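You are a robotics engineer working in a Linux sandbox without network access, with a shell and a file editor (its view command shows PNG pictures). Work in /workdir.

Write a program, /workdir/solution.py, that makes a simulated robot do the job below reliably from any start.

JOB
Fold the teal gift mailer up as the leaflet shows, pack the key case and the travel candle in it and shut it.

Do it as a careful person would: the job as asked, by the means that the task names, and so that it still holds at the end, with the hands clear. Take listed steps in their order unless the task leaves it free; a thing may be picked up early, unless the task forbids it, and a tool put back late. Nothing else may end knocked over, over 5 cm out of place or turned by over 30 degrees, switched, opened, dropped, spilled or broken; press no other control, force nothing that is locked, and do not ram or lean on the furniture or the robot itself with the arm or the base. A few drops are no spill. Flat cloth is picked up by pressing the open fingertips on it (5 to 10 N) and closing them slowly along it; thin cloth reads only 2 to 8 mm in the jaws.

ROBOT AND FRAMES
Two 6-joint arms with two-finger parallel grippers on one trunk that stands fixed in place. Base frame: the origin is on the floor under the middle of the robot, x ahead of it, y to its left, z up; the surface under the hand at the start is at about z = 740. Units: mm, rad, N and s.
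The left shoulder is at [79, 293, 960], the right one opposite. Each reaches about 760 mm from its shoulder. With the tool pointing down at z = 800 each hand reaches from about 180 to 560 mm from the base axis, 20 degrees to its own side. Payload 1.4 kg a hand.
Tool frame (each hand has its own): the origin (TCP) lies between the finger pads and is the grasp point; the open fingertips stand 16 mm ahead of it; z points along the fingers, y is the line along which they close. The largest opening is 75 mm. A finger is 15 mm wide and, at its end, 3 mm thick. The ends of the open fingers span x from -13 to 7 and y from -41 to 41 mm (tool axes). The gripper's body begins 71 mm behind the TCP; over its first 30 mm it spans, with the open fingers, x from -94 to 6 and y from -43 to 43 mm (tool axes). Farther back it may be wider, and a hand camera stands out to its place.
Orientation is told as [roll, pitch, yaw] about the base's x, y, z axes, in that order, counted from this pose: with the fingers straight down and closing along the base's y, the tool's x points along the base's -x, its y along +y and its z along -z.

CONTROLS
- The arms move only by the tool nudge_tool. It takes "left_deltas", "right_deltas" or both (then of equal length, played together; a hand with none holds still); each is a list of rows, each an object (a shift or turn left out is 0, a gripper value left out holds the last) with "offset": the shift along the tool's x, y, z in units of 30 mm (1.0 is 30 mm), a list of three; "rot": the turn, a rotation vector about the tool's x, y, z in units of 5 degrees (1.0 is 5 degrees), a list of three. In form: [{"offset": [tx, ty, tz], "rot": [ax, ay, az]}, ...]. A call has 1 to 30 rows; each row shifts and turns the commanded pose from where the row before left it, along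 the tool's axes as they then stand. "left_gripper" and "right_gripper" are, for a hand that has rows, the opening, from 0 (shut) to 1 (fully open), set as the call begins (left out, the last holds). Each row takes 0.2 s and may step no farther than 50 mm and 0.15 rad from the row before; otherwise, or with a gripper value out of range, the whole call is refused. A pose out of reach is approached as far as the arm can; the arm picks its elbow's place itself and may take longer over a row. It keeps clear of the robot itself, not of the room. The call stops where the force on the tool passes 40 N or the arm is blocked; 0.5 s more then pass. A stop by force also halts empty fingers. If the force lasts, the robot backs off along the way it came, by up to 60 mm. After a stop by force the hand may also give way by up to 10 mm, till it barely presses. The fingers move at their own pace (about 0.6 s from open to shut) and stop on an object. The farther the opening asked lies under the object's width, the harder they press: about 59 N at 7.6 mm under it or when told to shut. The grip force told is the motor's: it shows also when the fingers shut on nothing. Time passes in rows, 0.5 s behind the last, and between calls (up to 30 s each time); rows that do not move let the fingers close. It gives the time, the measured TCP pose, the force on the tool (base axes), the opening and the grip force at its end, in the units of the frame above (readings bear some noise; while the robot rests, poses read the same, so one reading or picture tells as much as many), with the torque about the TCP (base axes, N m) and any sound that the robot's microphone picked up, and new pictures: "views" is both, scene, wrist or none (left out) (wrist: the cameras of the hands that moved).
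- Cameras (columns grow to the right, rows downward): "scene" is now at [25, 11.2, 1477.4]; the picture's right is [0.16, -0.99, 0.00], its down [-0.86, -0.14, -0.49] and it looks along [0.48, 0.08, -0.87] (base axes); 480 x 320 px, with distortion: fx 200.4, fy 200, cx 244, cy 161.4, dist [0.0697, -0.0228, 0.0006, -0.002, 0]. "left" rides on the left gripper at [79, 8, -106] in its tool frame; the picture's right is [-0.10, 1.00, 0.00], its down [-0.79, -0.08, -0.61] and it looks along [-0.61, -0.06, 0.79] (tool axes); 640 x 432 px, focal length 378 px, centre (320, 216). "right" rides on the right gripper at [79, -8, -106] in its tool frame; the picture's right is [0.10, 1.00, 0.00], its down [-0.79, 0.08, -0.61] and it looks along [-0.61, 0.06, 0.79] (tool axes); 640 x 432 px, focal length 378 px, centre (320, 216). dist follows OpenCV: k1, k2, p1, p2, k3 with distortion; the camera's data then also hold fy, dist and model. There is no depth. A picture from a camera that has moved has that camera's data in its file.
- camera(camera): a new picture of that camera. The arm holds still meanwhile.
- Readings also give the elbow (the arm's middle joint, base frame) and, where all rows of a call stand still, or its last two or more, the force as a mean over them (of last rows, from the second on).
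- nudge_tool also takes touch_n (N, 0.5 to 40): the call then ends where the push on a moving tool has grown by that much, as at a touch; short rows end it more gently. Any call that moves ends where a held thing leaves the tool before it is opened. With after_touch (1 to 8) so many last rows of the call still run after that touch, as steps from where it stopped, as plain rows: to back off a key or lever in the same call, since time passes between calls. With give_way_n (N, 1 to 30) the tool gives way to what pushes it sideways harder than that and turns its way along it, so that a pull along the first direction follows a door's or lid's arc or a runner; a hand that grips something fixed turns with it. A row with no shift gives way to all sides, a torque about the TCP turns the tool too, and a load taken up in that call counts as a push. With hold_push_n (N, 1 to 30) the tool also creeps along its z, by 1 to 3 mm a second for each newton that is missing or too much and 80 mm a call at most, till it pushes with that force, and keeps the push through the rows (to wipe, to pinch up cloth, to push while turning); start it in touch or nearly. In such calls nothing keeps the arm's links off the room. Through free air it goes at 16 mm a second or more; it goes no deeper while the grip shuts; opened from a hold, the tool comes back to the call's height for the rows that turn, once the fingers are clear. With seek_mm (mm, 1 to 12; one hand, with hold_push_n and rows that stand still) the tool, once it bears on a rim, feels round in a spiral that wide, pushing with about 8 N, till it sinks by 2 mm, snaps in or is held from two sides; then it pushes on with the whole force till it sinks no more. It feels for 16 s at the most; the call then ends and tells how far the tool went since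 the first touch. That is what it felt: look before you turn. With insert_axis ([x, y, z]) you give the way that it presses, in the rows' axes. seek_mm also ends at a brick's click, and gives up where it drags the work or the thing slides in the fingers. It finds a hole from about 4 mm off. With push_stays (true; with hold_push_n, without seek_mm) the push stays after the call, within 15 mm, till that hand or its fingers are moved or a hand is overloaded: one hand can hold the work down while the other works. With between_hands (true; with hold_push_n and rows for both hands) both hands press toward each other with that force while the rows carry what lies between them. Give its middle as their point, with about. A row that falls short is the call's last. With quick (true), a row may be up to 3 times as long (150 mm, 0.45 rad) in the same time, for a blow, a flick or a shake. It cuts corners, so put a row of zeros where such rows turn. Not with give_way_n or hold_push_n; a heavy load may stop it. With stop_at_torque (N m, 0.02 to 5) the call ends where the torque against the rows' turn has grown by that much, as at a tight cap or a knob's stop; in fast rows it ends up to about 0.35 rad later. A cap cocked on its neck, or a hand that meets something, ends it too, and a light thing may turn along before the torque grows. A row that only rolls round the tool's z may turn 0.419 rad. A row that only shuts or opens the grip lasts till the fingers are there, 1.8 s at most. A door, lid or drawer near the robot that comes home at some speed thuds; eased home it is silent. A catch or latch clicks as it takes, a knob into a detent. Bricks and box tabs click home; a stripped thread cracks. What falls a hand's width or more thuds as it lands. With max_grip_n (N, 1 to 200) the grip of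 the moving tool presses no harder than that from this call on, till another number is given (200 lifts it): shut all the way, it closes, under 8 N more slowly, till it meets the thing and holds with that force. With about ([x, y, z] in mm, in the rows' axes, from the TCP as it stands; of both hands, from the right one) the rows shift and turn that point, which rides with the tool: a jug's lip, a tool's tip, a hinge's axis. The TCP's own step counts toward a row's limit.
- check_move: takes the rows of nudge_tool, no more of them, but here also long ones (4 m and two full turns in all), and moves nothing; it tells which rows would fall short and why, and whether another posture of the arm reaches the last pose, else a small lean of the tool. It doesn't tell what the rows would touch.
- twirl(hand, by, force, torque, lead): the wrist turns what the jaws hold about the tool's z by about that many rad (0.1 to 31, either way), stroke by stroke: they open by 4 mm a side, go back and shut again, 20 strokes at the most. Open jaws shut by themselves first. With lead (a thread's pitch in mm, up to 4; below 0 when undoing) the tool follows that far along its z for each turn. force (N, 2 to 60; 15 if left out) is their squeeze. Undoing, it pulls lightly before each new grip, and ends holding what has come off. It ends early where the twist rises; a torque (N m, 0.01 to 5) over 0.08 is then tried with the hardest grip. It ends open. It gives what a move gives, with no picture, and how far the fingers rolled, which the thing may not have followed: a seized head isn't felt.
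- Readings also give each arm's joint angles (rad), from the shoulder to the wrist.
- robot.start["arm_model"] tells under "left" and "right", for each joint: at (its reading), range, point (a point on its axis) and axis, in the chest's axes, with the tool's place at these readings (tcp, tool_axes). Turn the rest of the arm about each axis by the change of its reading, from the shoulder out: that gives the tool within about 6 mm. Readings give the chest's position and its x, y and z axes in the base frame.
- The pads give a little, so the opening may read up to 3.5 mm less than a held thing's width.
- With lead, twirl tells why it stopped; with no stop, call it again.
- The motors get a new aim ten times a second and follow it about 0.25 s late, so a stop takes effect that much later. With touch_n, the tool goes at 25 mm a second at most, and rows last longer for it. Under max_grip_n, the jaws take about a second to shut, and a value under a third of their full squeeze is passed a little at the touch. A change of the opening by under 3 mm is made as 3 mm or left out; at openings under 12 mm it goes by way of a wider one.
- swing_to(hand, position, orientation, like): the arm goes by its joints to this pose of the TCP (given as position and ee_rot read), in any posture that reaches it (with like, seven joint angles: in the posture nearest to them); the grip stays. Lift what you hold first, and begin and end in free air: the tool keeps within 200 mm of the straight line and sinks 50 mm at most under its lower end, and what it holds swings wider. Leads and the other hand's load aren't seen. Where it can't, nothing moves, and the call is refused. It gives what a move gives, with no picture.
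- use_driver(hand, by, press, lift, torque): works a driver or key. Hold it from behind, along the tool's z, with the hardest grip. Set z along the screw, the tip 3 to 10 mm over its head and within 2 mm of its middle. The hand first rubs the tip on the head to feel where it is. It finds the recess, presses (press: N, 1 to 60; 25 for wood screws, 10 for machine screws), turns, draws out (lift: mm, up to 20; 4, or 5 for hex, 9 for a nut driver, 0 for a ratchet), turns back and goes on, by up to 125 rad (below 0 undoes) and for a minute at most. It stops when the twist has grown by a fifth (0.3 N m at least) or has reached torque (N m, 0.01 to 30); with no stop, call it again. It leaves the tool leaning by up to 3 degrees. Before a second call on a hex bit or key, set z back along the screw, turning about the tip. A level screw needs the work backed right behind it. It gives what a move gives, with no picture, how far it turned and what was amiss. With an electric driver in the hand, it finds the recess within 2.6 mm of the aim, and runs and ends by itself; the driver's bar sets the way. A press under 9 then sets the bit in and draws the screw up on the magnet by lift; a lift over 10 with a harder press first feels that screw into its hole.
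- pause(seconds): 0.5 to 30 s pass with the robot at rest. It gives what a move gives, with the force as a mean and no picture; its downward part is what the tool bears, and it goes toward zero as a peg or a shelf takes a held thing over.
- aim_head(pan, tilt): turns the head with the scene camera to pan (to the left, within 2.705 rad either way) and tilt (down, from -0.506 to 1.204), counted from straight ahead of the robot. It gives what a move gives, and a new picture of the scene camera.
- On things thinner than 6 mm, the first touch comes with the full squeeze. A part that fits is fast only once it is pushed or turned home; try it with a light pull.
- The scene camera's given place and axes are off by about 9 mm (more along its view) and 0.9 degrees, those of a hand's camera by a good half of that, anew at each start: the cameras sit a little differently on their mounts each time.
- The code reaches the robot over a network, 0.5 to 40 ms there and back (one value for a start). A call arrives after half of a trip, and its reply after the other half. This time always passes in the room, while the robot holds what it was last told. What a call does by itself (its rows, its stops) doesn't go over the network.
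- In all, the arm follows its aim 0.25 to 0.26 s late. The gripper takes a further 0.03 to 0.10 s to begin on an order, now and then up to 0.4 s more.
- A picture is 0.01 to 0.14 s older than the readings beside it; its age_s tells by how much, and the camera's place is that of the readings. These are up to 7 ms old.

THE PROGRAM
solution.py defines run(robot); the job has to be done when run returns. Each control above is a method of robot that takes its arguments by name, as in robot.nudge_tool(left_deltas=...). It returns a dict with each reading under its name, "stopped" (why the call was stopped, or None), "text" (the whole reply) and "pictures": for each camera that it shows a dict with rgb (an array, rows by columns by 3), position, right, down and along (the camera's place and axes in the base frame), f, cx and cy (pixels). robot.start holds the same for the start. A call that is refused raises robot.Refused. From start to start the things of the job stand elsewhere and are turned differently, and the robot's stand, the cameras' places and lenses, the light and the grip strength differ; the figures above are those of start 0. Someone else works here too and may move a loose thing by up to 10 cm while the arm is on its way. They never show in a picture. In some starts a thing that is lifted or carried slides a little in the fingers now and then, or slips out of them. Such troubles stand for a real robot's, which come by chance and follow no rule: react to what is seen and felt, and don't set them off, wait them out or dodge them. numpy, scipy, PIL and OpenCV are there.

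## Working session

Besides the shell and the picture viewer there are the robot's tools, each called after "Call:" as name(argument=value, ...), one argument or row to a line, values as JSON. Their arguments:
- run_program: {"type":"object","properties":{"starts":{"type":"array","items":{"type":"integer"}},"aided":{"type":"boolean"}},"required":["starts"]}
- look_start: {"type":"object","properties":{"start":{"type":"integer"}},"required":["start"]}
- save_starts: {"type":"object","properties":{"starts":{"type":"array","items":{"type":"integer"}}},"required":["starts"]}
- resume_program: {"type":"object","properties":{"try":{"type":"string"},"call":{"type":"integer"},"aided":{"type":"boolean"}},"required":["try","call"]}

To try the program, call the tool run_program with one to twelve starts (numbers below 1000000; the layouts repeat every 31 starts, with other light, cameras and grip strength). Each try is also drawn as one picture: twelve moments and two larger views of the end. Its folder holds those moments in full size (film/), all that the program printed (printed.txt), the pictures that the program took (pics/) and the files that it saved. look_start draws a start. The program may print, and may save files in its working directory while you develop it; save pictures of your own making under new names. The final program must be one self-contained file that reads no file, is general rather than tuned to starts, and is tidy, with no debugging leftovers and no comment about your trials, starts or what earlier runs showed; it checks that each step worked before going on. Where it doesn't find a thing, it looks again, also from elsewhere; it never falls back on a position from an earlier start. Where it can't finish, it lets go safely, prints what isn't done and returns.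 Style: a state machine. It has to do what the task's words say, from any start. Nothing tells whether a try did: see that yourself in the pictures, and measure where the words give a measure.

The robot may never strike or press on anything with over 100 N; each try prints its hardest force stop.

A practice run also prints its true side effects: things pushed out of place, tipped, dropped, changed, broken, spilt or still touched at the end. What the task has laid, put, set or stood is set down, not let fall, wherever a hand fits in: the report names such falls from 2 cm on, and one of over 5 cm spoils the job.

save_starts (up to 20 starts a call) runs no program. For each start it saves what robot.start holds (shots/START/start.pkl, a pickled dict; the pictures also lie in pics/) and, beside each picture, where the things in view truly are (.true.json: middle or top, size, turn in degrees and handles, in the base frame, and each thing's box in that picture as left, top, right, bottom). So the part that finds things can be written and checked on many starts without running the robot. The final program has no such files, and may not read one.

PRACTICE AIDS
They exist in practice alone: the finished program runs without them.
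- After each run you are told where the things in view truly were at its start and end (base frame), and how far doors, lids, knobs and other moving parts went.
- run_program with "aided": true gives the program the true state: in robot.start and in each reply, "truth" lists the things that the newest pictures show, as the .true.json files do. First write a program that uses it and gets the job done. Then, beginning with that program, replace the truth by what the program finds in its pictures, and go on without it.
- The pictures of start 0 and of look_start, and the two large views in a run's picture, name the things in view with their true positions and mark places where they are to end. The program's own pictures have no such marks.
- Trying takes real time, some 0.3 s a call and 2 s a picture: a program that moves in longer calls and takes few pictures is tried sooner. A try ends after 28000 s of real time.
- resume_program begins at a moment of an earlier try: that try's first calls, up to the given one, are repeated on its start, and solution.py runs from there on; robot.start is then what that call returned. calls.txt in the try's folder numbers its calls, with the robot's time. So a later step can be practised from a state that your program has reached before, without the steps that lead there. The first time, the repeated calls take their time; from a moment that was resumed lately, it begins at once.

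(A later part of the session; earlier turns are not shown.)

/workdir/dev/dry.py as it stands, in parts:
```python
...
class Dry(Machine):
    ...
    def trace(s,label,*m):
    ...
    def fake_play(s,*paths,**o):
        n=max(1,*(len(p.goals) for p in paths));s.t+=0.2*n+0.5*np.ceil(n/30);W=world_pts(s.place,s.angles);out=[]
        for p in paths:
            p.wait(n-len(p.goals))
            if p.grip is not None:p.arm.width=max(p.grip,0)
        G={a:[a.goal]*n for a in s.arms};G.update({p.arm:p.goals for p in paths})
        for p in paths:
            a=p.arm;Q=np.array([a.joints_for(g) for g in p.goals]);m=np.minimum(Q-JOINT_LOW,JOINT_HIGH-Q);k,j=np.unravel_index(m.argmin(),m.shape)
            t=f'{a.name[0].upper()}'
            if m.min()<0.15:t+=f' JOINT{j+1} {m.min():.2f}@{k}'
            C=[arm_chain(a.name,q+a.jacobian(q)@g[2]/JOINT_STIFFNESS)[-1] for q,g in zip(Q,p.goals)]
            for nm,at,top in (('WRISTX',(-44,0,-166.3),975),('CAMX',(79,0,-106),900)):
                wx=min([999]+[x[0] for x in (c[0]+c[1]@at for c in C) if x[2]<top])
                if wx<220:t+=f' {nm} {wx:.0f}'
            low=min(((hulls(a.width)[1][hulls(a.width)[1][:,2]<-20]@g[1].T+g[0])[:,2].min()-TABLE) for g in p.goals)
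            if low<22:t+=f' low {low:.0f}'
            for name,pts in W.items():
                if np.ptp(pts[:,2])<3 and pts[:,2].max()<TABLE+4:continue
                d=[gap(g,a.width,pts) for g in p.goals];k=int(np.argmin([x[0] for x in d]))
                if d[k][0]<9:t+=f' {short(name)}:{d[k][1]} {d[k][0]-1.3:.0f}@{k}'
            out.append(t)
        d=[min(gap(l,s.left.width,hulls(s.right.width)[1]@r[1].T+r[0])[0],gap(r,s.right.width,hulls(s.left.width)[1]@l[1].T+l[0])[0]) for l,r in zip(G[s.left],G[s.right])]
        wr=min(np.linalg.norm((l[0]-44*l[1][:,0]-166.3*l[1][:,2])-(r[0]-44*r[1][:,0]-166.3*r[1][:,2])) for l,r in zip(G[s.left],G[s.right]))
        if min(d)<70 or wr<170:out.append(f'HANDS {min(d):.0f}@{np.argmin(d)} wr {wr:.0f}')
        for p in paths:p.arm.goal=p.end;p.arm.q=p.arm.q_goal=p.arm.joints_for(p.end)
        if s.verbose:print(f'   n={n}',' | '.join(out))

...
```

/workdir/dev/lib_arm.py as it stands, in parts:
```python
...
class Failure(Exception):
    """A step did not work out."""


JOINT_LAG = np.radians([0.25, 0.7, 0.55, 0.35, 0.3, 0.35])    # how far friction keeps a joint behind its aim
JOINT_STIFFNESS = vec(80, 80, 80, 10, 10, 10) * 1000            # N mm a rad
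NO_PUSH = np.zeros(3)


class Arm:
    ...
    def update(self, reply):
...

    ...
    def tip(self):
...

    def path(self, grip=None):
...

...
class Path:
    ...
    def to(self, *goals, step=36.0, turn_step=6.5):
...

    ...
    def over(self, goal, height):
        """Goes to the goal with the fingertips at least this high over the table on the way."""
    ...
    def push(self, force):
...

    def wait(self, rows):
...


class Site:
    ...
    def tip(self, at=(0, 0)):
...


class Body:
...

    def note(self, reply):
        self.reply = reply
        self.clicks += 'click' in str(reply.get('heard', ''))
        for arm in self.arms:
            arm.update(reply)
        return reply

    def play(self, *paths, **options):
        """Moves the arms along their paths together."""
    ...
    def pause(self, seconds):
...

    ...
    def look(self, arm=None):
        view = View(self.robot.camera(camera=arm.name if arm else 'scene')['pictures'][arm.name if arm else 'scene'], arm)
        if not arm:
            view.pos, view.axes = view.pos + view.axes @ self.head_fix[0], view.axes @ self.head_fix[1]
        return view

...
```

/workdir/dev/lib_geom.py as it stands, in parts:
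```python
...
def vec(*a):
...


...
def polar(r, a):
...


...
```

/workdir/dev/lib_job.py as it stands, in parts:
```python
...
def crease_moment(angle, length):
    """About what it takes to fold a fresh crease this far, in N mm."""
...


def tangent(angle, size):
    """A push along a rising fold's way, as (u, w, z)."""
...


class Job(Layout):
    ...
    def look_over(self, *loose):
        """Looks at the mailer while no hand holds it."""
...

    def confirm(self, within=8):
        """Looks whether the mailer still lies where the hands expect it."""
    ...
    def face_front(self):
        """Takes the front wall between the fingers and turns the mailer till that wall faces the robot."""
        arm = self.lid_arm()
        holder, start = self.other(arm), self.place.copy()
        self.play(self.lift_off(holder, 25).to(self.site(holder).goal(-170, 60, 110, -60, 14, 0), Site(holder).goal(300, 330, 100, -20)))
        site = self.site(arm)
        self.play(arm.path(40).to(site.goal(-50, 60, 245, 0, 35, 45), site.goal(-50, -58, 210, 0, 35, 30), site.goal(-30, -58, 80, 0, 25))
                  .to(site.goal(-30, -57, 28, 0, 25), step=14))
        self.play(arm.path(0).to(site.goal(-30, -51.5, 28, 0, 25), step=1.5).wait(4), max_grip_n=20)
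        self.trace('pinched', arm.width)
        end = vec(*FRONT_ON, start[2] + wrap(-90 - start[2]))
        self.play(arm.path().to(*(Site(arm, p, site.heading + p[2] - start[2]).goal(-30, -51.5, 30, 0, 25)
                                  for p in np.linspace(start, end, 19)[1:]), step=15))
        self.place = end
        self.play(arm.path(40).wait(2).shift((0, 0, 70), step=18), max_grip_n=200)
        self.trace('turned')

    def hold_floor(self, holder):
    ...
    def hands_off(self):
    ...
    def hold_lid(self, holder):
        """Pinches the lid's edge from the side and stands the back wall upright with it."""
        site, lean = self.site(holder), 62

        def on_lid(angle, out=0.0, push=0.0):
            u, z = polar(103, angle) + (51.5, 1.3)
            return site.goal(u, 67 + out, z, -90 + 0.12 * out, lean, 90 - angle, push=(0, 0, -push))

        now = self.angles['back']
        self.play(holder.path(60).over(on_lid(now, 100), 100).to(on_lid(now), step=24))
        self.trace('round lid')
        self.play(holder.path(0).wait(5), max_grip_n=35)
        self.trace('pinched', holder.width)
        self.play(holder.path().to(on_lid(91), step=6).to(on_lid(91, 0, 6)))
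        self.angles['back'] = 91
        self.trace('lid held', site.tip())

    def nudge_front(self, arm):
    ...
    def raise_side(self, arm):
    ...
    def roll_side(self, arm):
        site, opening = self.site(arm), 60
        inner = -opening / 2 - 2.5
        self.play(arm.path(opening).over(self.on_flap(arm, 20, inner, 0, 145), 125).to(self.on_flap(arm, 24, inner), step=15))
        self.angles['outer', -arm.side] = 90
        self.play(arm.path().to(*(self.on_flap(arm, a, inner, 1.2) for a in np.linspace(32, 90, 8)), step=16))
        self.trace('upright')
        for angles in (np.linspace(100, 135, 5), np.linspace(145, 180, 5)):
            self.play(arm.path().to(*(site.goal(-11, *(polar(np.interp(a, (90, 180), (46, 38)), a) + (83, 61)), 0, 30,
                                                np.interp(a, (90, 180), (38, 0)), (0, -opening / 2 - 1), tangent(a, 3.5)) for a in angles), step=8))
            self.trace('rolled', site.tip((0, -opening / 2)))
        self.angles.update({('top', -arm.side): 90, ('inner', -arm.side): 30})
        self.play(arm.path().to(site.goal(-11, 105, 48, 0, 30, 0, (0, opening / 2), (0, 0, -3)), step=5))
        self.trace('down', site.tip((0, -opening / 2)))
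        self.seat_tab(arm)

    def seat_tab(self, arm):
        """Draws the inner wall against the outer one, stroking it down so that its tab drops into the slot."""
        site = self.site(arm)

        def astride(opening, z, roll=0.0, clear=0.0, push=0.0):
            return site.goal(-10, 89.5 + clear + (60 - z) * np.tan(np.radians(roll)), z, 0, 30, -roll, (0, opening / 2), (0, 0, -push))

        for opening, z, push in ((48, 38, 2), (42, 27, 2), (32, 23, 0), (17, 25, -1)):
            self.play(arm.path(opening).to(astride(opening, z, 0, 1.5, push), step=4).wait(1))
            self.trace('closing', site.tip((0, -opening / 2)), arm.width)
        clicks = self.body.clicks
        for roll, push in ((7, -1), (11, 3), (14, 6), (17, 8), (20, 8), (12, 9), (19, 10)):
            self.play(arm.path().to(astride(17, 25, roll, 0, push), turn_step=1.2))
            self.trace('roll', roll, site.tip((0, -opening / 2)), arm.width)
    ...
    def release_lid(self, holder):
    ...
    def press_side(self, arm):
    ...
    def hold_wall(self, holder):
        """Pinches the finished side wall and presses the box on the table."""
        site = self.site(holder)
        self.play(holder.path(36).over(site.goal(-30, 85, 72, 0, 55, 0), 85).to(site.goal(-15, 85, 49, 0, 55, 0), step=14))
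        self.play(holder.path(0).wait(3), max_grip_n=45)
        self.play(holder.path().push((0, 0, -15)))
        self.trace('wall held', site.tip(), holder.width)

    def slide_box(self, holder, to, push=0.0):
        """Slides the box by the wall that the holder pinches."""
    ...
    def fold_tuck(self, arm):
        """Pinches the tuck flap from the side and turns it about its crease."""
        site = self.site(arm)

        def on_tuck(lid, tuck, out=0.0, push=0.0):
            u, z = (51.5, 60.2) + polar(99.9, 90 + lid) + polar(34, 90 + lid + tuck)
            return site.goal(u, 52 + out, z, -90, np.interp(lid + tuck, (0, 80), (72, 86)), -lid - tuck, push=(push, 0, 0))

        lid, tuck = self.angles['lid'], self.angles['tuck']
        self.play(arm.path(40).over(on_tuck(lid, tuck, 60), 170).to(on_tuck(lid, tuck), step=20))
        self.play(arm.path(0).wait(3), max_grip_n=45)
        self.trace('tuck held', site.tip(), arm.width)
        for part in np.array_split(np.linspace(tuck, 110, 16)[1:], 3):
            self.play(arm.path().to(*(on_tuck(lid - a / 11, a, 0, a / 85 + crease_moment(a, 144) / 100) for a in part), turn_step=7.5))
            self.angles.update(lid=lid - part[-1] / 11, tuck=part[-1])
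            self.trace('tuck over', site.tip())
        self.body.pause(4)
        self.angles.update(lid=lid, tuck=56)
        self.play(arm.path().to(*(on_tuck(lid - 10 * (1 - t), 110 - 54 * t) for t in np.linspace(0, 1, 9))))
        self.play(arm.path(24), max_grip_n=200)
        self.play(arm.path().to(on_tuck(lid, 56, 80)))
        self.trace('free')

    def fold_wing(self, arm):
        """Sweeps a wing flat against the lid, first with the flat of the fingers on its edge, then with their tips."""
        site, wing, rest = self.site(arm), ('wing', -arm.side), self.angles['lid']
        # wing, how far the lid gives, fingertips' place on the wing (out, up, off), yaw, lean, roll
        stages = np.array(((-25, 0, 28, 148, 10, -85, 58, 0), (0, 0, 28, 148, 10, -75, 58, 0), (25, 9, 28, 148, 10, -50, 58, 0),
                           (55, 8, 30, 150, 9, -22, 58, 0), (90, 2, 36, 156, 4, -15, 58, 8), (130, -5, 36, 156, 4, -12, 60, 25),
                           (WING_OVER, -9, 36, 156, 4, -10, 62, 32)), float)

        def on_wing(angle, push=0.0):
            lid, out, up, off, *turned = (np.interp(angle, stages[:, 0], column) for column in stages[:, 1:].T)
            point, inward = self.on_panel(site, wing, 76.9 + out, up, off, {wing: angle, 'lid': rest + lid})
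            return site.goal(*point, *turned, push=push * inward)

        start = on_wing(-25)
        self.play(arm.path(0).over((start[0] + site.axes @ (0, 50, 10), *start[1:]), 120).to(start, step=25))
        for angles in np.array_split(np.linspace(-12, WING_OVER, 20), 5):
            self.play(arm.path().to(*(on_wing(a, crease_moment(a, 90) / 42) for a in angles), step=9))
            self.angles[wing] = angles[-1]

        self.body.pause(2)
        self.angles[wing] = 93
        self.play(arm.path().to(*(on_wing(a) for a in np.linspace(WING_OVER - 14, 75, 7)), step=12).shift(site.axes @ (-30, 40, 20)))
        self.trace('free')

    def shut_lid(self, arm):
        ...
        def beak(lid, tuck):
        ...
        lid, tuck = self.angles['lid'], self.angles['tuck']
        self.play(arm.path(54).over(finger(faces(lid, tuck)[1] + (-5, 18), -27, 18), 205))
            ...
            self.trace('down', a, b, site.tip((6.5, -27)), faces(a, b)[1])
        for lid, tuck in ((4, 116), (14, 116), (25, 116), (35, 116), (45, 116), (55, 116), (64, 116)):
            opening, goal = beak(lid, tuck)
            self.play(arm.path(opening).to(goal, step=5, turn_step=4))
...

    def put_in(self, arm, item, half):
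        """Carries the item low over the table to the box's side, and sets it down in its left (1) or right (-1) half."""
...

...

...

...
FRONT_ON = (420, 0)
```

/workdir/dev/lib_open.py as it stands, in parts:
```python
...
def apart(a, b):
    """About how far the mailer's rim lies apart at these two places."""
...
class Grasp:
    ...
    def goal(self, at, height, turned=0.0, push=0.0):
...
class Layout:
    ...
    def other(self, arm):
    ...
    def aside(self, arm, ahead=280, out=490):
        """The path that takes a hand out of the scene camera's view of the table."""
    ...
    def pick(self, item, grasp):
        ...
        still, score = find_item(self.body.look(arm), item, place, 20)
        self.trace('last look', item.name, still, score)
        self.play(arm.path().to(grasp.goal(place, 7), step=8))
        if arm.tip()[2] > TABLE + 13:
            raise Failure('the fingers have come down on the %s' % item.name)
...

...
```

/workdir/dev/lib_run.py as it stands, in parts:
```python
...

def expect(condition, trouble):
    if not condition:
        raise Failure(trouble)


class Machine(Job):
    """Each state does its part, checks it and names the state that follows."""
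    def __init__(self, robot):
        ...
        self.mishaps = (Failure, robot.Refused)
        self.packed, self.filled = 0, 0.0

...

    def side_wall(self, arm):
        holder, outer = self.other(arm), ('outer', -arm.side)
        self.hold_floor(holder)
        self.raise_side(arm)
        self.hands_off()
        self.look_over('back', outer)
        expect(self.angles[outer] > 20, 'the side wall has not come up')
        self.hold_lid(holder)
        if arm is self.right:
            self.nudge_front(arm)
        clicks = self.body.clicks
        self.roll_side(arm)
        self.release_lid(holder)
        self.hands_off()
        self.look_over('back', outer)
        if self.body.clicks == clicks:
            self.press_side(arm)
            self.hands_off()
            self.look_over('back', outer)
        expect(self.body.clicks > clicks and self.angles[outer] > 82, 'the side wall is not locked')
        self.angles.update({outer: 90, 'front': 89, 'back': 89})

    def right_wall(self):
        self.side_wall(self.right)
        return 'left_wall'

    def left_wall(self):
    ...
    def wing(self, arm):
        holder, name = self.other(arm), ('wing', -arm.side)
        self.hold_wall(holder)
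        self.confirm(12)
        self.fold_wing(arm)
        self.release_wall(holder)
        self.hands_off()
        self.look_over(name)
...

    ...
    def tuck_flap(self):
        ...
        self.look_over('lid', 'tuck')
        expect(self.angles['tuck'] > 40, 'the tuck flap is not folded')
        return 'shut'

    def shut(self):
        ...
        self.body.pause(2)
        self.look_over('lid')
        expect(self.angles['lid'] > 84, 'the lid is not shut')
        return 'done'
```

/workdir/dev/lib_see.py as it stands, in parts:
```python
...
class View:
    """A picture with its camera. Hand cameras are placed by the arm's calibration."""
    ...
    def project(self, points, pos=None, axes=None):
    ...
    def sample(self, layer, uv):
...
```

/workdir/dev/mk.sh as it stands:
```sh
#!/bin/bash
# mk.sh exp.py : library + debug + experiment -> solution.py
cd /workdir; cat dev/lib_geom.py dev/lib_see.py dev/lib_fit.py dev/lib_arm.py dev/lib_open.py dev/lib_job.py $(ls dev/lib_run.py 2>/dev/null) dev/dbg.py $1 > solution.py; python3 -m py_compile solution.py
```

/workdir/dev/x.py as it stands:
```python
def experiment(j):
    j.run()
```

```bash
cd /workdir; python3 - <<'E'
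p='dev/lib_open.py';s=open(p).read()
s=s.replace('''        self.trace('last look', item.name, still, score)
''','''        self.trace('last look', item.name, still, score)
        expect(score > 0.35 and np.linalg.norm(still[:2] - place[:2]) < 12, 'the %s has been moved' % item.name)
''')
open(p,'w').write(s)

p='dev/lib_arm.py';s=open(p).read()
s=s.replace('''    """A step did not work out."""
''','''    """A step did not work out."""


def expect(condition, trouble):
    if not condition:
        raise Failure(trouble)
''')
s=s.replace('''        view = View(self.robot.camera(camera=arm.name if arm else 'scene')['pictures'][arm.name if arm else 'scene'], arm)
''','''        camera = arm.name if arm else 'scene'
        view = View(self.listen(self.robot.camera(camera=camera))['pictures'][camera], arm)
''')
s=s.replace('''    def note(self, reply):
        self.reply = reply
        self.clicks += 'click' in str(reply.get('heard', ''))
''','''    def listen(self, reply):
        self.clicks += 'click' in str(reply.get('heard', ''))
        return reply

    def note(self, reply):
        self.reply = self.listen(reply)
''')
open(p,'w').write(s)

p='dev/lib_job.py';s=open(p).read()
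s=s.replace('''        self.trace('pinched', arm.width)
''','''        self.trace('pinched', arm.width)
        expect(arm.width > 1, 'the front wall is not between the fingers')
''')
s=s.replace('''        self.trace('pinched', holder.width)
''','''        self.trace('pinched', holder.width)
        expect(holder.width > 1, 'the lid is not between the fingers')
''')
s=s.replace('''        self.play(holder.path().push((0, 0, -15)))
''','''        expect(holder.width > 4, 'the side wall is not between the fingers')
        self.play(holder.path().push((0, 0, -15)))
''')
s=s.replace('''        self.trace('down', site.tip((0, -opening / 2)))
        self.seat_tab(arm)
''','''        self.trace('down', site.tip((0, -opening / 2)))

    def roll_side_again(self, arm):
        """Stands a side up whose creases are folded already, and turns its inner wall down into the box."""
        site, rest = self.site(arm), self.angles['outer', -arm.side]

        def behind(angle, opening=75, roll=32.0, push=0.0):
            return site.goal(-11, *(polar(47, angle) + polar(1.5, angle - 90) + (88.2, 1.3)), 0, 30, roll, (0, opening / 2), tangent(angle, push))

        self.play(arm.path(75).over(behind(rest - 20), 125).to(*(behind(a, push=2.5) for a in np.linspace(rest, 90, 6)), step=8))
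        self.trace('upright again', site.tip((0, 37.5)))
        self.play(arm.path(50).to(behind(90, 50, push=2)).wait(2))
        self.trace('narrowed', site.tip((0, 25)))
        self.play(arm.path().to(behind(90, 50, 0), turn_step=4))
        self.trace('down', site.tip((0, -25)))
''')
s=s.replace('''        lid, tuck = self.angles['lid'], self.angles['tuck']
        self.play(arm.path(40).over(on_tuck(lid, tuck, 60), 170).to(on_tuck(lid, tuck), step=20))
        self.play(arm.path(0).wait(3), max_grip_n=45)
        self.trace('tuck held', site.tip(), arm.width)
        for part in np.array_split(np.linspace(tuck, 110, 16)[1:], 3):
            self.play(arm.path().to(*(on_tuck(lid - a / 11, a, 0, a / 85 + crease_moment(a, 144) / 100) for a in part), turn_step=7.5))
            self.angles.update(lid=lid - part[-1] / 11, tuck=part[-1])
            self.trace('tuck over', site.tip())
        self.body.pause(4)
        self.angles.update(lid=lid, tuck=56)
        self.play(arm.path().to(*(on_tuck(lid - 10 * (1 - t), 110 - 54 * t) for t in np.linspace(0, 1, 9))))
        self.play(arm.path(24), max_grip_n=200)
        self.play(arm.path().to(on_tuck(lid, 56, 80)))
''','''        now = np.clip(self.angles['lid'] + self.angles['tuck'], 0, 56)
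        self.play(arm.path(40).over(on_tuck(0, now, 60), 170).to(on_tuck(0, now), step=20))
        self.play(arm.path(0).wait(3), max_grip_n=45)
        self.trace('tuck held', site.tip(), arm.width)
        for part in np.array_split(np.linspace(now, 110, 16)[1:], 3):
            expect(arm.width > 1, 'the tuck flap is not between the fingers')
            self.play(arm.path().to(*(on_tuck(-a / 11, a, 0, a / 85 + crease_moment(a, 144) / 100) for a in part), turn_step=7.5))
            self.trace('tuck over', site.tip(), arm.width)
        self.body.pause(4)
        self.angles.update(lid=0, tuck=56)
        self.play(arm.path().to(*(on_tuck(-10 * (1 - t), 110 - 54 * t) for t in np.linspace(0, 1, 9))))
        self.play(arm.path(24), max_grip_n=200)
        self.play(arm.path().to(on_tuck(0, 56, 80)))
''')
s=s.replace('''    def put_in(self''','''    def lid_gap(self, arm):
        """How much higher the lid's front stands than its back, as the hand's camera sees it from the side."""
        site, heights = self.site(arm), np.arange(30, 130, 0.5)
        self.play(arm.path(75).over(site.goal(0, 270, 100, -90, 35), 150))
        view = self.body.look(arm)
        columns = site.origin + np.array([[(u, -80, z) for z in heights] for u in (-35, 35)]) @ site.axes.T
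        teal = view.sample(cv2.blur(view.hue, (3, 3)), view.project(columns)) > 0.3
        self.trace('profile', [heights[column].max() for column in teal if column.any()])
        expect(teal[:, :40].mean(1).min() > 0.7, 'the mailer is not to be seen from the side')
        return 0.5 * (teal[0].sum() - teal[1].sum())

    def put_in(self''')
open(p,'w').write(s)

p='dev/lib_run.py';s=open(p).read()
s=s.replace('''def expect(condition, trouble):
    if not condition:
        raise Failure(trouble)


''','')
a=s.index("    def side_wall(self");b=s.index("    def right_wall(self")
s=s[:a]+'''    def side_wall(self, arm):
        holder, outer = self.other(arm), ('outer', -arm.side)
        if self.angles[outer] < 20:
            self.hold_floor(holder)
            self.raise_side(arm)
            self.hands_off()
            self.look_over('back', outer)
            expect(self.angles[outer] > 20, 'the side wall has not come up')
        if self.angles[outer] < 80:
            self.clicks_before = self.body.clicks
            self.hold_lid(holder)
            if arm is self.right:
                self.nudge_front(arm)
            (self.roll_side_again if self.angles['top', -arm.side] > 25 else self.roll_side)(arm)
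            self.seat_tab(arm)
            self.release_lid(holder)
            self.hands_off()
            self.look_over('back', outer)
        if self.angles[outer] > 80 and self.body.clicks == self.clicks_before:
            self.press_side(arm)
            self.hands_off()
            self.look_over('back', outer)
        expect(self.angles[outer] > 80 and self.body.clicks > self.clicks_before, 'the side wall is not locked')
        self.angles.update({outer: 90, ('top', -arm.side): 80, ('inner', -arm.side): 99, 'front': 89, 'back': 89})

'''+s[b:]
s=s.replace("self.packed, self.filled = 0, 0.0","self.clicks_before, self.packed, self.filled = 0, 0, 0.0")
s=s.replace('''        self.hold_wall(holder)
        self.confirm(12)
''','''        self.hold_wall(holder)
        if apart(self.place, vec(*FRONT_ON, -90)) > 45:
            self.slide_box(holder, FRONT_ON, 15)
        self.confirm(30)
''')
s=s.replace('''        expect(self.angles['tuck'] > 40, 'the tuck flap is not folded')
''','''        expect(self.angles['lid'] + self.angles['tuck'] > 13, 'the tuck flap is not folded')
        self.angles.update(lid=0.0, tuck=56.0)      # from above, only its first degrees can be told
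''')
s=s.replace('''        self.body.pause(2)
        self.look_over('lid')
        expect(self.angles['lid'] > 84, 'the lid is not shut')
''','''        self.look_over('lid')
        expect(self.angles['lid'] > 50 and self.lid_gap(self.right) < 4, 'the lid is not shut')
        self.play(self.aside(self.right))
''')
open(p,'w').write(s)
E
python3 /tmp/t6.py "394,-25,-90" "hands_off" >/dev/null; cat > /tmp/h4.py <<'E'
exec(open('/workdir/dev/dry.py').read())
j=Dry((394,-25,-90));j.angles.update({'front':89,'back':89,'lid':90,'tuck':90})
for s in(1,-1):j.angles.update({('front ear',s):89,('back ear',s):89,('outer',s):90,('top',s):80,('inner',s):100,('wing',s):90})
j.play(*(j.aside(a) for a in j.arms))
try:j.lid_gap(j.right)
except Exception as e:print(e)
j.play(j.aside(j.right))
j=Dry((424,0,-90));j.angles.update({'front':83,'back':72})
for s in(1,-1):j.angles.update({('front ear',s):89,('back ear',s):89})
j.angles.update({('outer',1):47,('top',1):44,('inner',1):52});j.hands_off()
try:j.hold_lid(j.left)
except Failure as e:print(e)
j.play(j.left.path().to(j.site(j.left).goal(50,67,104,-90,62,0)));j.angles['back']=91
j.roll_side_again(j.right)
E
python3 /tmp/h4.py; dev/mk.sh dev/x.py
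```

```text
   n=6 L JOINT4 0.14@5 | R JOINT4 0.14@5
   n=15 R
'NoneType' object has no attribute 'sample'
   n=15 R JOINT4 0.14@14
   n=3 L | R
   n=17 L wL:rail -5@16
-- round lid 5
   n=5 L li:tip -1@0 tu:fing 7@0 wL:rail -5@0
-- pinched 6
the lid is not between the fingers
   n=3 L li:tip 6@0 wL:fing -6@0
   n=14 R tu:rail 6@13 oR:tip -2@8 tR:tip -2@9 iR:tip -3@13 feR:tip 1@13
-- upright again 11
   n=3 R iR:tip -3@0 feR:tip 1@0
-- narrowed 12
   n=8 R li:rail 6@2 tu:rail 6@1 iR:fing -4@4 feR:tip 1@0 wR:rail 6@4 | HANDS 65@7 wr 294
-- down 14
```

```bash
cd /workdir; python3 - <<'E'
p='dev/dry.py';s=open(p).read()
s=s.replace("if p.grip is not None:p.arm.width=max(p.grip,0)","if p.grip is not None:p.arm.width=max(p.grip,4.5*('max_grip_n' in o))")
open(p,'w').write(s)
p='dev/lib_job.py';s=open(p).read()
s=s.replace("for lid, tuck in ((4, 116), (14, 116), (25, 116), (35, 116), (45, 116), (55, 116), (64, 116)):\n            opening, goal = beak(lid, tuck)","tuck = 116\n        for lid in np.linspace(lid + 4, 64, 7):\n            opening, goal = beak(lid, tuck)")
open(p,'w').write(s)
E
dev/mk.sh dev/x.py
```

```text
(no output)
```

Call:
run_program(
  starts=[4,12,13,15,16,17,18],
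  aided=true,
)

```text
start 4: the program ran to its end; ended at 637 s after 326 calls; force stops 0; side effects: none; picture: runs/073_start4/film.png
truly, at the start (base frame, mm): teal gift mailer middle [466.0, -114.0, 741.0], turned -114.0 degrees; key case middle [356.0, 83.0, 748.0], turned 35.0 degrees; teal gift mailer inside top [470.0, -116.0, 743.0], turned -114.0 degrees; travel candle middle [307.0, -342.0, 749.0], turned -115.0 degrees; teal gift mailer right inner wall middle [392.0, -281.0, 741.0], turned to -0.0 degrees (shut 90.0, open 0.0); teal gift mailer right wall top middle [405.0, -252.0, 741.0], turned to -0.0 degrees (shut 90.0, open 0.0); teal gift mailer right outer wall middle [418.0, -222.0, 741.0], turned to -0.0 degrees (shut 90.0, open 0.0); teal gift mailer right front ear middle [350.0, -180.0, 741.0], turned to -0.0 degrees (shut 90.0, open 0.0); teal gift mailer right back ear middle [495.0, -245.0, 741.0], turned to 0.0 degrees (shut 90.0, open 0.0); teal gift mailer right lid wing middle [573.0, -269.0, 741.0], turned to 0.0 degrees (shut 90.0, open 0.0); teal gift mailer front wall middle [392.0, -81.0, 741.0], turned to 0.0 degrees (shut 90.0, open 0.0); teal gift mailer back wall middle [540.0, -147.0, 741.0], turned to -0.0 degrees (shut 90.0, open 0.0); teal gift mailer lid middle [613.0, -179.0, 741.0], turned to -0.0 degrees (shut 90.0, open 0.0); teal gift mailer left front ear middle [437.0, 16.0, 741.0], turned to -0.0 degrees (shut 90.0, open 0.0); teal gift mailer left outer wall middle [514.0, -6.0, 741.0], turned to -0.0 degrees (shut 90.0, open 0.0); teal gift mailer tuck flap middle [682.0, -210.0, 741.0], turned to -0.0 degrees (shut 90.0, open 0.0)
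truly, at the end (base frame, mm): teal gift mailer middle [372.0, 41.0, 741.0], turned -79.0 degrees; key case middle [355.0, 69.0, 751.0], turned 11.0 degrees; teal gift mailer inside top [376.0, 42.0, 743.0], turned -79.0 degrees; travel candle middle [353.0, 6.0, 752.0], turned -141.0 degrees; teal gift mailer left lid wing middle [388.0, 123.0, 851.0], turned to 91.1 degrees (shut 90.0, open 0.0); teal gift mailer left wall top middle [355.0, 125.0, 801.0], turned to 80.5 degrees (shut 90.0, open 0.0); teal gift mailer left inner wall middle [356.0, 121.0, 773.0], turned to 98.7 degrees (shut 90.0, open 0.0)
truly, parts that move: teal gift mailer right inner wall turns from 90 (shut) to 0 (open) degrees: -0 at the start, -0 to 109.8 on the way, 100.1 at the end; teal gift mailer right wall top turns from 90 (shut) to 0 (open) degrees: -0 at the start, -0 to 92.2 on the way, 79.1 at the end; teal gift mailer right outer wall turns from 90 (shut) to 0 (open) degrees: -0 at the start, -0 to 90.4 on the way, 89.6 at the end; teal gift mailer right front ear turns from 90 (shut) to 0 (open) degrees: -0 at the start, -5.2 to 153.5 on the way, 89.4 at the end; teal gift mailer right back ear turns from 90 (shut) to 0 (open) degrees: 0 at the start, -4.8 to 143.6 on the way, 89.4 at the end; teal gift mailer right lid wing turns from 90 (shut) to 0 (open) degrees: 0 at the start, -0.7 to 0.3 on the way, -0.4 at the end; teal gift mailer front wall turns from 90 (shut) to 0 (open) degrees: 0 at the start, 0 to 137.3 on the way, 89.1 at the end; teal gift mailer back wall turns from 90 (shut) to 0 (open) degrees: -0 at the start, -0 to 137.9 on the way, 89.4 at the end
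rolling in the right wall: stopped in row 3 (right hand): the arm was blocked; the commanded pose is now the measured one
folding the lid's right wing: left hand out of reach, approached as far as the arm can: row 3 (row 3: the arm would meet the robot's body; short by 18.0 mm and 0.07 rad)
folding the lid's right wing: left hand out of reach, approached as far as the arm can: row 9 (row 9: the arm would meet the robot's body; short by 7.0 mm and 0.017 rad)
folding the lid's right wing: left hand out of reach, approached as far as the arm can: row 9 (row 9: the arm would meet the robot's body; short by 8.0 mm and 0.017 rad)
Not done: folding the lid's right wing; folding the tuck flap; shutting the lid

start 12: the program ran to its end; ended at 723 s after 389 calls; force stops 0; side effects: none; picture: runs/073_start12/film.png
truly, at the start (base frame, mm): teal gift mailer middle [438.0, -76.0, 741.0], turned 140.0 degrees; key case middle [527.0, 141.0, 748.0], turned -52.0 degrees; teal gift mailer inside top [435.0, -79.0, 743.0], turned 140.0 degrees; travel candle middle [552.0, -301.0, 749.0], turned 105.0 degrees; teal gift mailer tuck flap middle [285.0, -256.0, 741.0], turned to -0.0 degrees (shut 90.0, open 0.0); teal gift mailer left lid wing middle [409.0, -262.0, 741.0], turned to 0.0 degrees (shut 90.0, open 0.0); teal gift mailer lid middle [334.0, -198.0, 741.0], turned to -0.0 degrees (shut 90.0, open 0.0); teal gift mailer left back ear middle [468.0, -206.0, 741.0], turned to 0.0 degrees (shut 90.0, open 0.0)
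truly, at the end (base frame, mm): key case middle [421.0, 98.0, 751.0], turned 3.0 degrees; teal gift mailer left wall top middle [423.0, 154.0, 801.0], turned to 80.6 degrees (shut 90.0, open 0.0); teal gift mailer left inner wall middle [423.0, 150.0, 773.0], turned to 98.6 degrees (shut 90.0, open 0.0)
truly, parts that move: teal gift mailer tuck flap turns from 90 (shut) to 0 (open) degrees: -0 at the start, -0 to 116.1 on the way, 88.1 at the end; teal gift mailer left lid wing turns from 90 (shut) to 0 (open) degrees: 0 at the start, -0.2 to 172 on the way, 96.5 at the end; teal gift mailer lid turns from 90 (shut) to 0 (open) degrees: -0 at the start, -7.6 to 91.5 on the way, 91.5 at the end; teal gift mailer left back ear turns from 90 (shut) to 0 (open) degrees: 0 at the start, -1.1 to 143.5 on the way, 89.5 at the end; teal gift mailer right lid wing turns from 90 (shut) to 0 (open) degrees: 0 at the start, -0.3 to 171.6 on the way, 95.9 at the end; teal gift mailer back wall turns from 90 (shut) to 0 (open) degrees: -0 at the start, -0 to 138 on the way, 91.2 at the end; teal gift mailer left outer wall turns from 90 (shut) to 0 (open) degrees: -0 at the start, -0 to 90.4 on the way, 89.7 at the end; teal gift mailer left wall top turns from 90 (shut) to 0 (open) degrees: -0 at the start, -0 to 99.1 on the way, 80.6 at the end
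shutting the lid: the mailer is not to be seen from the side
shutting the lid: the right hand does not reach [398. -36. 717.]
shutting the lid: the right hand does not reach [407. -13. 716.]
shutting the lid: the right hand does not reach [427.  18. 708.]
Not done: shutting the lid

start 13: the program ran to its end; ended at 700 s after 373 calls; force stops 0; side effects: none; picture: runs/073_start13/film.png
truly, at the start (base frame, mm): teal gift mailer middle [466.0, -43.0, 741.0], turned -128.0 degrees; key case middle [292.0, 281.0, 748.0], turned 63.0 degrees; teal gift mailer inside top [469.0, -46.0, 743.0], turned -128.0 degrees; travel candle middle [449.0, -296.0, 749.0], turned -145.0 degrees; teal gift mailer front wall middle [402.0, 6.0, 741.0], turned to 0.0 degrees (shut 90.0, open 0.0); teal gift mailer left front ear middle [468.0, 91.0, 741.0], turned to -0.0 degrees (shut 90.0, open 0.0); teal gift mailer right front ear middle [337.0, -80.0, 741.0], turned to -0.0 degrees (shut 90.0, open 0.0); teal gift mailer left outer wall middle [538.0, 50.0, 741.0], turned to -0.0 degrees (shut 90.0, open 0.0); teal gift mailer left wall top middle [558.0, 77.0, 741.0], turned to -0.0 degrees (shut 90.0, open 0.0); teal gift mailer right outer wall middle [394.0, -137.0, 741.0], turned to -0.0 degrees (shut 90.0, open 0.0); teal gift mailer left inner wall middle [577.0, 102.0, 741.0], turned to -0.0 degrees (shut 90.0, open 0.0); teal gift mailer right wall top middle [374.0, -163.0, 741.0], turned to -0.0 degrees (shut 90.0, open 0.0); teal gift mailer back wall middle [530.0, -93.0, 741.0], turned to -0.0 degrees (shut 90.0, open 0.0); teal gift mailer right inner wall middle [354.0, -188.0, 741.0], turned to -0.0 degrees (shut 90.0, open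 0.0); teal gift mailer left back ear middle [594.0, -6.0, 741.0], turned to 0.0 degrees (shut 90.0, open 0.0); teal gift mailer right back ear middle [463.0, -177.0, 741.0], turned to 0.0 degrees (shut 90.0, open 0.0)
truly, at the end (base frame, mm): key case middle [434.0, -73.0, 751.0], turned -2.0 degrees; teal gift mailer right wall top middle [432.0, -191.0, 801.0], turned to 79.1 degrees (shut 90.0, open 0.0); teal gift mailer right outer wall middle [432.0, -195.0, 771.0], turned to 89.6 degrees (shut 90.0, open 0.0); teal gift mailer right inner wall middle [432.0, -188.0, 773.0], turned to 100.1 degrees (shut 90.0, open 0.0)
truly, parts that move: teal gift mailer front wall turns from 90 (shut) to 0 (open) degrees: 0 at the start, 0 to 139.2 on the way, 89.2 at the end; teal gift mailer left front ear turns from 90 (shut) to 0 (open) degrees: -0 at the start, -9.2 to 151.4 on the way, 89.4 at the end; teal gift mailer right front ear turns from 90 (shut) to 0 (open) degrees: -0 at the start, -9.2 to 148.7 on the way, 89.5 at the end; teal gift mailer left outer wall turns from 90 (shut) to 0 (open) degrees: -0 at the start, -0 to 90.4 on the way, 89.6 at the end; teal gift mailer left wall top turns from 90 (shut) to 0 (open) degrees: -0 at the start, -0 to 99.4 on the way, 80.5 at the end; teal gift mailer right outer wall turns from 90 (shut) to 0 (open) degrees: -0 at the start, -0 to 90.4 on the way, 89.6 at the end; teal gift mailer left inner wall turns from 90 (shut) to 0 (open) degrees: -0 at the start, -0 to 107.3 on the way, 98.7 at the end; teal gift mailer right wall top turns from 90 (shut) to 0 (open) degrees: -0 at the start, -0 to 92.5 on the way, 79.1 at the end
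shutting the lid: the mailer is not to be seen from the side
shutting the lid: the right hand does not reach [420. -38. 708.]
shutting the lid: the right hand does not reach [414. -68. 713.]
shutting the lid: the right hand does not reach [441. -98. 706.]
Not done: shutting the lid

start 15: the program ran to its end; ended at 732 s after 381 calls; force stops 0; side effects: none; picture: runs/073_start15/film.png
truly, at the start (base frame, mm): teal gift mailer middle [504.0, 80.0, 741.0], turned 3.0 degrees; key case middle [366.0, 387.0, 748.0], turned -6.0 degrees; teal gift mailer inside top [504.0, 84.0, 743.0], turned 3.0 degrees; travel candle middle [408.0, -229.0, 749.0], turned -23.0 degrees; teal gift mailer left inner wall middle [322.0, 72.0, 741.0], turned to -0.0 degrees (shut 90.0, open 0.0); teal gift mailer left front ear middle [400.0, -4.0, 741.0], turned to -0.0 degrees (shut 90.0, open 0.0); teal gift mailer left wall top middle [353.0, 73.0, 741.0], turned to -0.0 degrees (shut 90.0, open 0.0); teal gift mailer left back ear middle [393.0, 155.0, 741.0], turned to 0.0 degrees (shut 90.0, open 0.0); teal gift mailer left outer wall middle [386.0, 75.0, 741.0], turned to -0.0 degrees (shut 90.0, open 0.0); teal gift mailer left lid wing middle [399.0, 236.0, 741.0], turned to 0.0 degrees (shut 90.0, open 0.0); teal gift mailer front wall middle [508.0, -1.0, 741.0], turned to 0.0 degrees (shut 90.0, open 0.0); teal gift mailer back wall middle [501.0, 161.0, 741.0], turned to -0.0 degrees (shut 90.0, open 0.0); teal gift mailer lid middle [497.0, 240.0, 741.0], turned to -0.0 degrees (shut 90.0, open 0.0); teal gift mailer tuck flap middle [494.0, 316.0, 741.0], turned to -0.0 degrees (shut 90.0, open 0.0); teal gift mailer right front ear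 middle [615.0, 5.0, 741.0], turned to -0.0 degrees (shut 90.0, open 0.0); teal gift mailer right back ear middle [608.0, 164.0, 741.0], turned to 0.0 degrees (shut 90.0, open 0.0)
truly, at the end (base frame, mm): key case middle [410.0, 42.0, 751.0], turned 4.0 degrees
truly, parts that move: teal gift mailer left inner wall turns from 90 (shut) to 0 (open) degrees: -0 at the start, -0 to 106 on the way, 98.2 at the end; teal gift mailer left front ear turns from 90 (shut) to 0 (open) degrees: -0 at the start, -5.6 to 150.9 on the way, 89.4 at the end; teal gift mailer left wall top turns from 90 (shut) to 0 (open) degrees: -0 at the start, -0.1 to 99 on the way, 81 at the end; teal gift mailer left back ear turns from 90 (shut) to 0 (open) degrees: 0 at the start, -1.1 to 147.3 on the way, 89.5 at the end; teal gift mailer left outer wall turns from 90 (shut) to 0 (open) degrees: -0 at the start, -0 to 90.5 on the way, 89.6 at the end; teal gift mailer left lid wing turns from 90 (shut) to 0 (open) degrees: 0 at the start, -0.3 to 172 on the way, 96.6 at the end; teal gift mailer front wall turns from 90 (shut) to 0 (open) degrees: 0 at the start, -0.1 to 137.5 on the way, 90.8 at the end; teal gift mailer back wall turns from 90 (shut) to 0 (open) degrees: -0 at the start, -0 to 138.1 on the way, 91.3 at the end
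shutting the lid: the lid is not shut
shutting the lid: the right hand does not reach [432. -32. 709.]
shutting the lid: the right hand does not reach [442. -28. 706.]
shutting the lid: the right hand does not reach [456.  -9. 704.]
Not done: shutting the lid

start 16: the program ran to its end; ended at 702 s after 369 calls; force stops 1, the hardest at 41 N; side effects: none; picture: runs/073_start16/film.png
truly, at the start (base frame, mm): teal gift mailer middle [434.0, 64.0, 741.0], turned -118.0 degrees; key case middle [450.0, 391.0, 748.0], turned 145.0 degrees; teal gift mailer inside top [438.0, 62.0, 743.0], turned -118.0 degrees; travel candle middle [426.0, -241.0, 749.0], turned -18.0 degrees; teal gift mailer right front ear middle [314.0, 6.0, 741.0], turned to -0.0 degrees (shut 90.0, open 0.0); teal gift mailer right inner wall middle [349.0, -98.0, 741.0], turned to -0.0 degrees (shut 90.0, open 0.0); teal gift mailer right wall top middle [364.0, -70.0, 741.0], turned to -0.0 degrees (shut 90.0, open 0.0); teal gift mailer right outer wall middle [379.0, -41.0, 741.0], turned to -0.0 degrees (shut 90.0, open 0.0); teal gift mailer front wall middle [363.0, 101.0, 741.0], turned to 0.0 degrees (shut 90.0, open 0.0); teal gift mailer right back ear middle [455.0, -68.0, 741.0], turned to 0.0 degrees (shut 90.0, open 0.0); teal gift mailer left front ear middle [414.0, 196.0, 741.0], turned to -0.0 degrees (shut 90.0, open 0.0); teal gift mailer back wall middle [506.0, 26.0, 741.0], turned to -0.0 degrees (shut 90.0, open 0.0); teal gift mailer left outer wall middle [489.0, 168.0, 741.0], turned to -0.0 degrees (shut 90.0, open 0.0); teal gift mailer right lid wing middle [531.0, -98.0, 741.0], turned to 0.0 degrees (shut 90.0, open 0.0);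 teal gift mailer left wall top middle [505.0, 197.0, 741.0], turned to -0.0 degrees (shut 90.0, open 0.0); teal gift mailer left inner wall middle [520.0, 226.0, 741.0], turned to -0.0 degrees (shut 90.0, open 0.0)
truly, at the end (base frame, mm): teal gift mailer middle [448.0, 30.0, 741.0], turned -88.0 degrees; key case middle [438.0, 66.0, 751.0], turned -178.0 degrees
truly, parts that move: teal gift mailer right front ear turns from 90 (shut) to 0 (open) degrees: -0 at the start, -6.3 to 152 on the way, 89.5 at the end; teal gift mailer right inner wall turns from 90 (shut) to 0 (open) degrees: -0 at the start, -0 to 109.2 on the way, 100.1 at the end; teal gift mailer right wall top turns from 90 (shut) to 0 (open) degrees: -0 at the start, -0 to 91.3 on the way, 79.1 at the end; teal gift mailer right outer wall turns from 90 (shut) to 0 (open) degrees: -0 at the start, -0 to 90.5 on the way, 89.6 at the end; teal gift mailer front wall turns from 90 (shut) to 0 (open) degrees: 0 at the start, 0 to 137.8 on the way, 89.3 at the end; teal gift mailer right back ear turns from 90 (shut) to 0 (open) degrees: 0 at the start, -5.1 to 145.9 on the way, 89.5 at the end; teal gift mailer left front ear turns from 90 (shut) to 0 (open) degrees: -0 at the start, -6.3 to 151.9 on the way, 89.4 at the end; teal gift mailer back wall turns from 90 (shut) to 0 (open) degrees: -0 at the start, -0 to 138.1 on the way, 91.1 at the end
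shutting the lid: the mailer is not to be seen from the side
shutting the lid: stopped in row 3 (right hand): the arm was blocked (hand on something outside); the commanded pose is now the measured one
shutting the lid: stopped in row 4 (right hand): the force on the tool passed its limit at 41 N (the readings are from after the stop); the commanded pose is now the measured one
shutting the lid: the right hand does not reach [393.  13. 804.]
Not done: shutting the lid

start 17: the program ran to its end; ended at 723 s after 382 calls; force stops 0; side effects: none; picture: runs/073_start17/film.png
truly, at the start (base frame, mm): teal gift mailer middle [502.0, 33.0, 741.0], turned 62.0 degrees; key case middle [428.0, 391.0, 748.0], turned -85.0 degrees; teal gift mailer inside top [498.0, 35.0, 743.0], turned 62.0 degrees; travel candle middle [310.0, -185.0, 749.0], turned 157.0 degrees; teal gift mailer left inner wall middle [415.0, -128.0, 741.0], turned to -0.0 degrees (shut 90.0, open 0.0); teal gift mailer left wall top middle [430.0, -100.0, 741.0], turned to -0.0 degrees (shut 90.0, open 0.0); teal gift mailer left back ear middle [381.0, -24.0, 741.0], turned to 0.0 degrees (shut 90.0, open 0.0); teal gift mailer tuck flap middle [294.0, 145.0, 741.0], turned to -0.0 degrees (shut 90.0, open 0.0); teal gift mailer left outer wall middle [446.0, -71.0, 741.0], turned to -0.0 degrees (shut 90.0, open 0.0); teal gift mailer left lid wing middle [314.0, 23.0, 741.0], turned to 0.0 degrees (shut 90.0, open 0.0); teal gift mailer lid middle [361.0, 109.0, 741.0], turned to -0.0 degrees (shut 90.0, open 0.0); teal gift mailer right lid wing middle [407.0, 196.0, 741.0], turned to 0.0 degrees (shut 90.0, open 0.0); teal gift mailer left front ear middle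 [521.0, -100.0, 741.0], turned to -0.0 degrees (shut 90.0, open 0.0); teal gift mailer back wall middle [430.0, 71.0, 741.0], turned to -0.0 degrees (shut 90.0, open 0.0); teal gift mailer right back ear middle [483.0, 165.0, 741.0], turned to 0.0 degrees (shut 90.0, open 0.0); teal gift mailer front wall middle [573.0, -6.0, 741.0], turned to 0.0 degrees (shut 90.0, open 0.0)
truly, at the end (base frame, mm): teal gift mailer middle [406.0, -58.0, 741.0], turned -93.0 degrees; key case middle [397.0, -25.0, 751.0], turned -3.0 degrees; teal gift mailer right wall top middle [402.0, -143.0, 801.0], turned to 79.4 degrees (shut 90.0, open 0.0); teal gift mailer right outer wall middle [402.0, -146.0, 771.0], turned to 89.6 degrees (shut 90.0, open 0.0); teal gift mailer right inner wall middle [402.0, -139.0, 773.0], turned to 99.8 degrees (shut 90.0, open 0.0); teal gift mailer right lid wing middle [403.0, -134.0, 777.0], turned to 92.0 degrees (shut 90.0, open 0.0)
truly, parts that move: teal gift mailer left inner wall turns from 90 (shut) to 0 (open) degrees: -0 at the start, -0 to 108.6 on the way, 98.4 at the end; teal gift mailer left wall top turns from 90 (shut) to 0 (open) degrees: -0 at the start, -0 to 99.3 on the way, 80.9 at the end; teal gift mailer left back ear turns from 90 (shut) to 0 (open) degrees: 0 at the start, -1.2 to 140.9 on the way, 89.5 at the end; teal gift mailer tuck flap turns from 90 (shut) to 0 (open) degrees: -0 at the start, -0 to 113.4 on the way, 88.1 at the end; teal gift mailer left outer wall turns from 90 (shut) to 0 (open) degrees: -0 at the start, -0 to 90.5 on the way, 89.6 at the end; teal gift mailer left lid wing turns from 90 (shut) to 0 (open) degrees: 0 at the start, -0.4 to 167.6 on the way, 93.6 at the end; teal gift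 mailer lid turns from 90 (shut) to 0 (open) degrees: -0 at the start, -5.7 to 91.5 on the way, 91.5 at the end; teal gift mailer right lid wing turns from 90 (shut) to 0 (open) degrees: 0 at the start, -0.6 to 165 on the way, 92 at the end
shutting the lid: the mailer is not to be seen from the side
shutting the lid: the right hand does not reach [401. -33. 718.]
shutting the lid: the right hand does not reach [421. -32. 707.]
shutting the lid: the right hand does not reach [409. -48. 707.]
Not done: shutting the lid

start 18: the program ran to its end; ended at 706 s after 365 calls; force stops 1, the hardest at 54 N; side effects: none; picture: runs/073_start18/film.png
truly, at the start (base frame, mm): teal gift mailer middle [317.0, 106.0, 741.0], turned -118.0 degrees; key case middle [341.0, 361.0, 748.0], turned -126.0 degrees; teal gift mailer inside top [320.0, 105.0, 743.0], turned -118.0 degrees; travel candle middle [477.0, -266.0, 749.0], turned 118.0 degrees; teal gift mailer right wall top middle [247.0, -27.0, 741.0], turned to -0.0 degrees (shut 90.0, open 0.0); teal gift mailer right inner wall middle [232.0, -55.0, 741.0], turned to -0.0 degrees (shut 90.0, open 0.0); teal gift mailer right outer wall middle [262.0, 2.0, 741.0], turned to -0.0 degrees (shut 90.0, open 0.0); teal gift mailer right back ear middle [337.0, -26.0, 741.0], turned to 0.0 degrees (shut 90.0, open 0.0); teal gift mailer left front ear middle [296.0, 239.0, 741.0], turned to -0.0 degrees (shut 90.0, open 0.0); teal gift mailer left wall top middle [387.0, 240.0, 741.0], turned to -0.0 degrees (shut 90.0, open 0.0); teal gift mailer left outer wall middle [372.0, 211.0, 741.0], turned to -0.0 degrees (shut 90.0, open 0.0); teal gift mailer left inner wall middle [402.0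, 268.0, 741.0], turned to -0.0 degrees (shut 90.0, open 0.0); teal gift mailer right front ear middle [196.0, 48.0, 741.0], turned to -0.0 degrees (shut 90.0, open 0.0); teal gift mailer right lid wing middle [413.0, -55.0, 741.0], turned to 0.0 degrees (shut 90.0, open 0.0); teal gift mailer left back ear middle [437.0, 165.0, 741.0], turned to 0.0 degrees (shut 90.0, open 0.0); teal gift mailer front wall middle [245.0, 144.0, 741.0], turned to 0.0 degrees (shut 90.0, open 0.0)
truly, at the end (base frame, mm): key case middle [423.0, 46.0, 751.0], turned -179.0 degrees
truly, parts that move: teal gift mailer right wall top turns from 90 (shut) to 0 (open) degrees: -0 at the start, -0 to 95.1 on the way, 80.1 at the end; teal gift mailer right inner wall turns from 90 (shut) to 0 (open) degrees: -0 at the start, -0 to 107.7 on the way, 99.1 at the end; teal gift mailer right outer wall turns from 90 (shut) to 0 (open) degrees: -0 at the start, -0 to 90.4 on the way, 89.6 at the end; teal gift mailer right back ear turns from 90 (shut) to 0 (open) degrees: 0 at the start, -3.9 to 142.5 on the way, 89.5 at the end; teal gift mailer left front ear turns from 90 (shut) to 0 (open) degrees: -0 at the start, -8.1 to 152.4 on the way, 89.5 at the end; teal gift mailer left wall top turns from 90 (shut) to 0 (open) degrees: -0 at the start, -0.1 to 99.3 on the way, 80.7 at the end; teal gift mailer left outer wall turns from 90 (shut) to 0 (open) degrees: -0 at the start, -0 to 90.4 on the way, 89.6 at the end; teal gift mailer left inner wall turns from 90 (shut) to 0 (open) degrees: -0 at the start, -0 to 109.2 on the way, 98.5 at the end
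shutting the lid: the mailer is not to be seen from the side
shutting the lid: stopped in row 19 (right hand): the force on the tool passed its limit at 54 N (the readings are from after the stop); the commanded pose is now the measured one
shutting the lid: the right hand does not reach [390. -35. 727.]
shutting the lid: the right hand does not reach [416. -29. 709.]
Not done: shutting the lid
```

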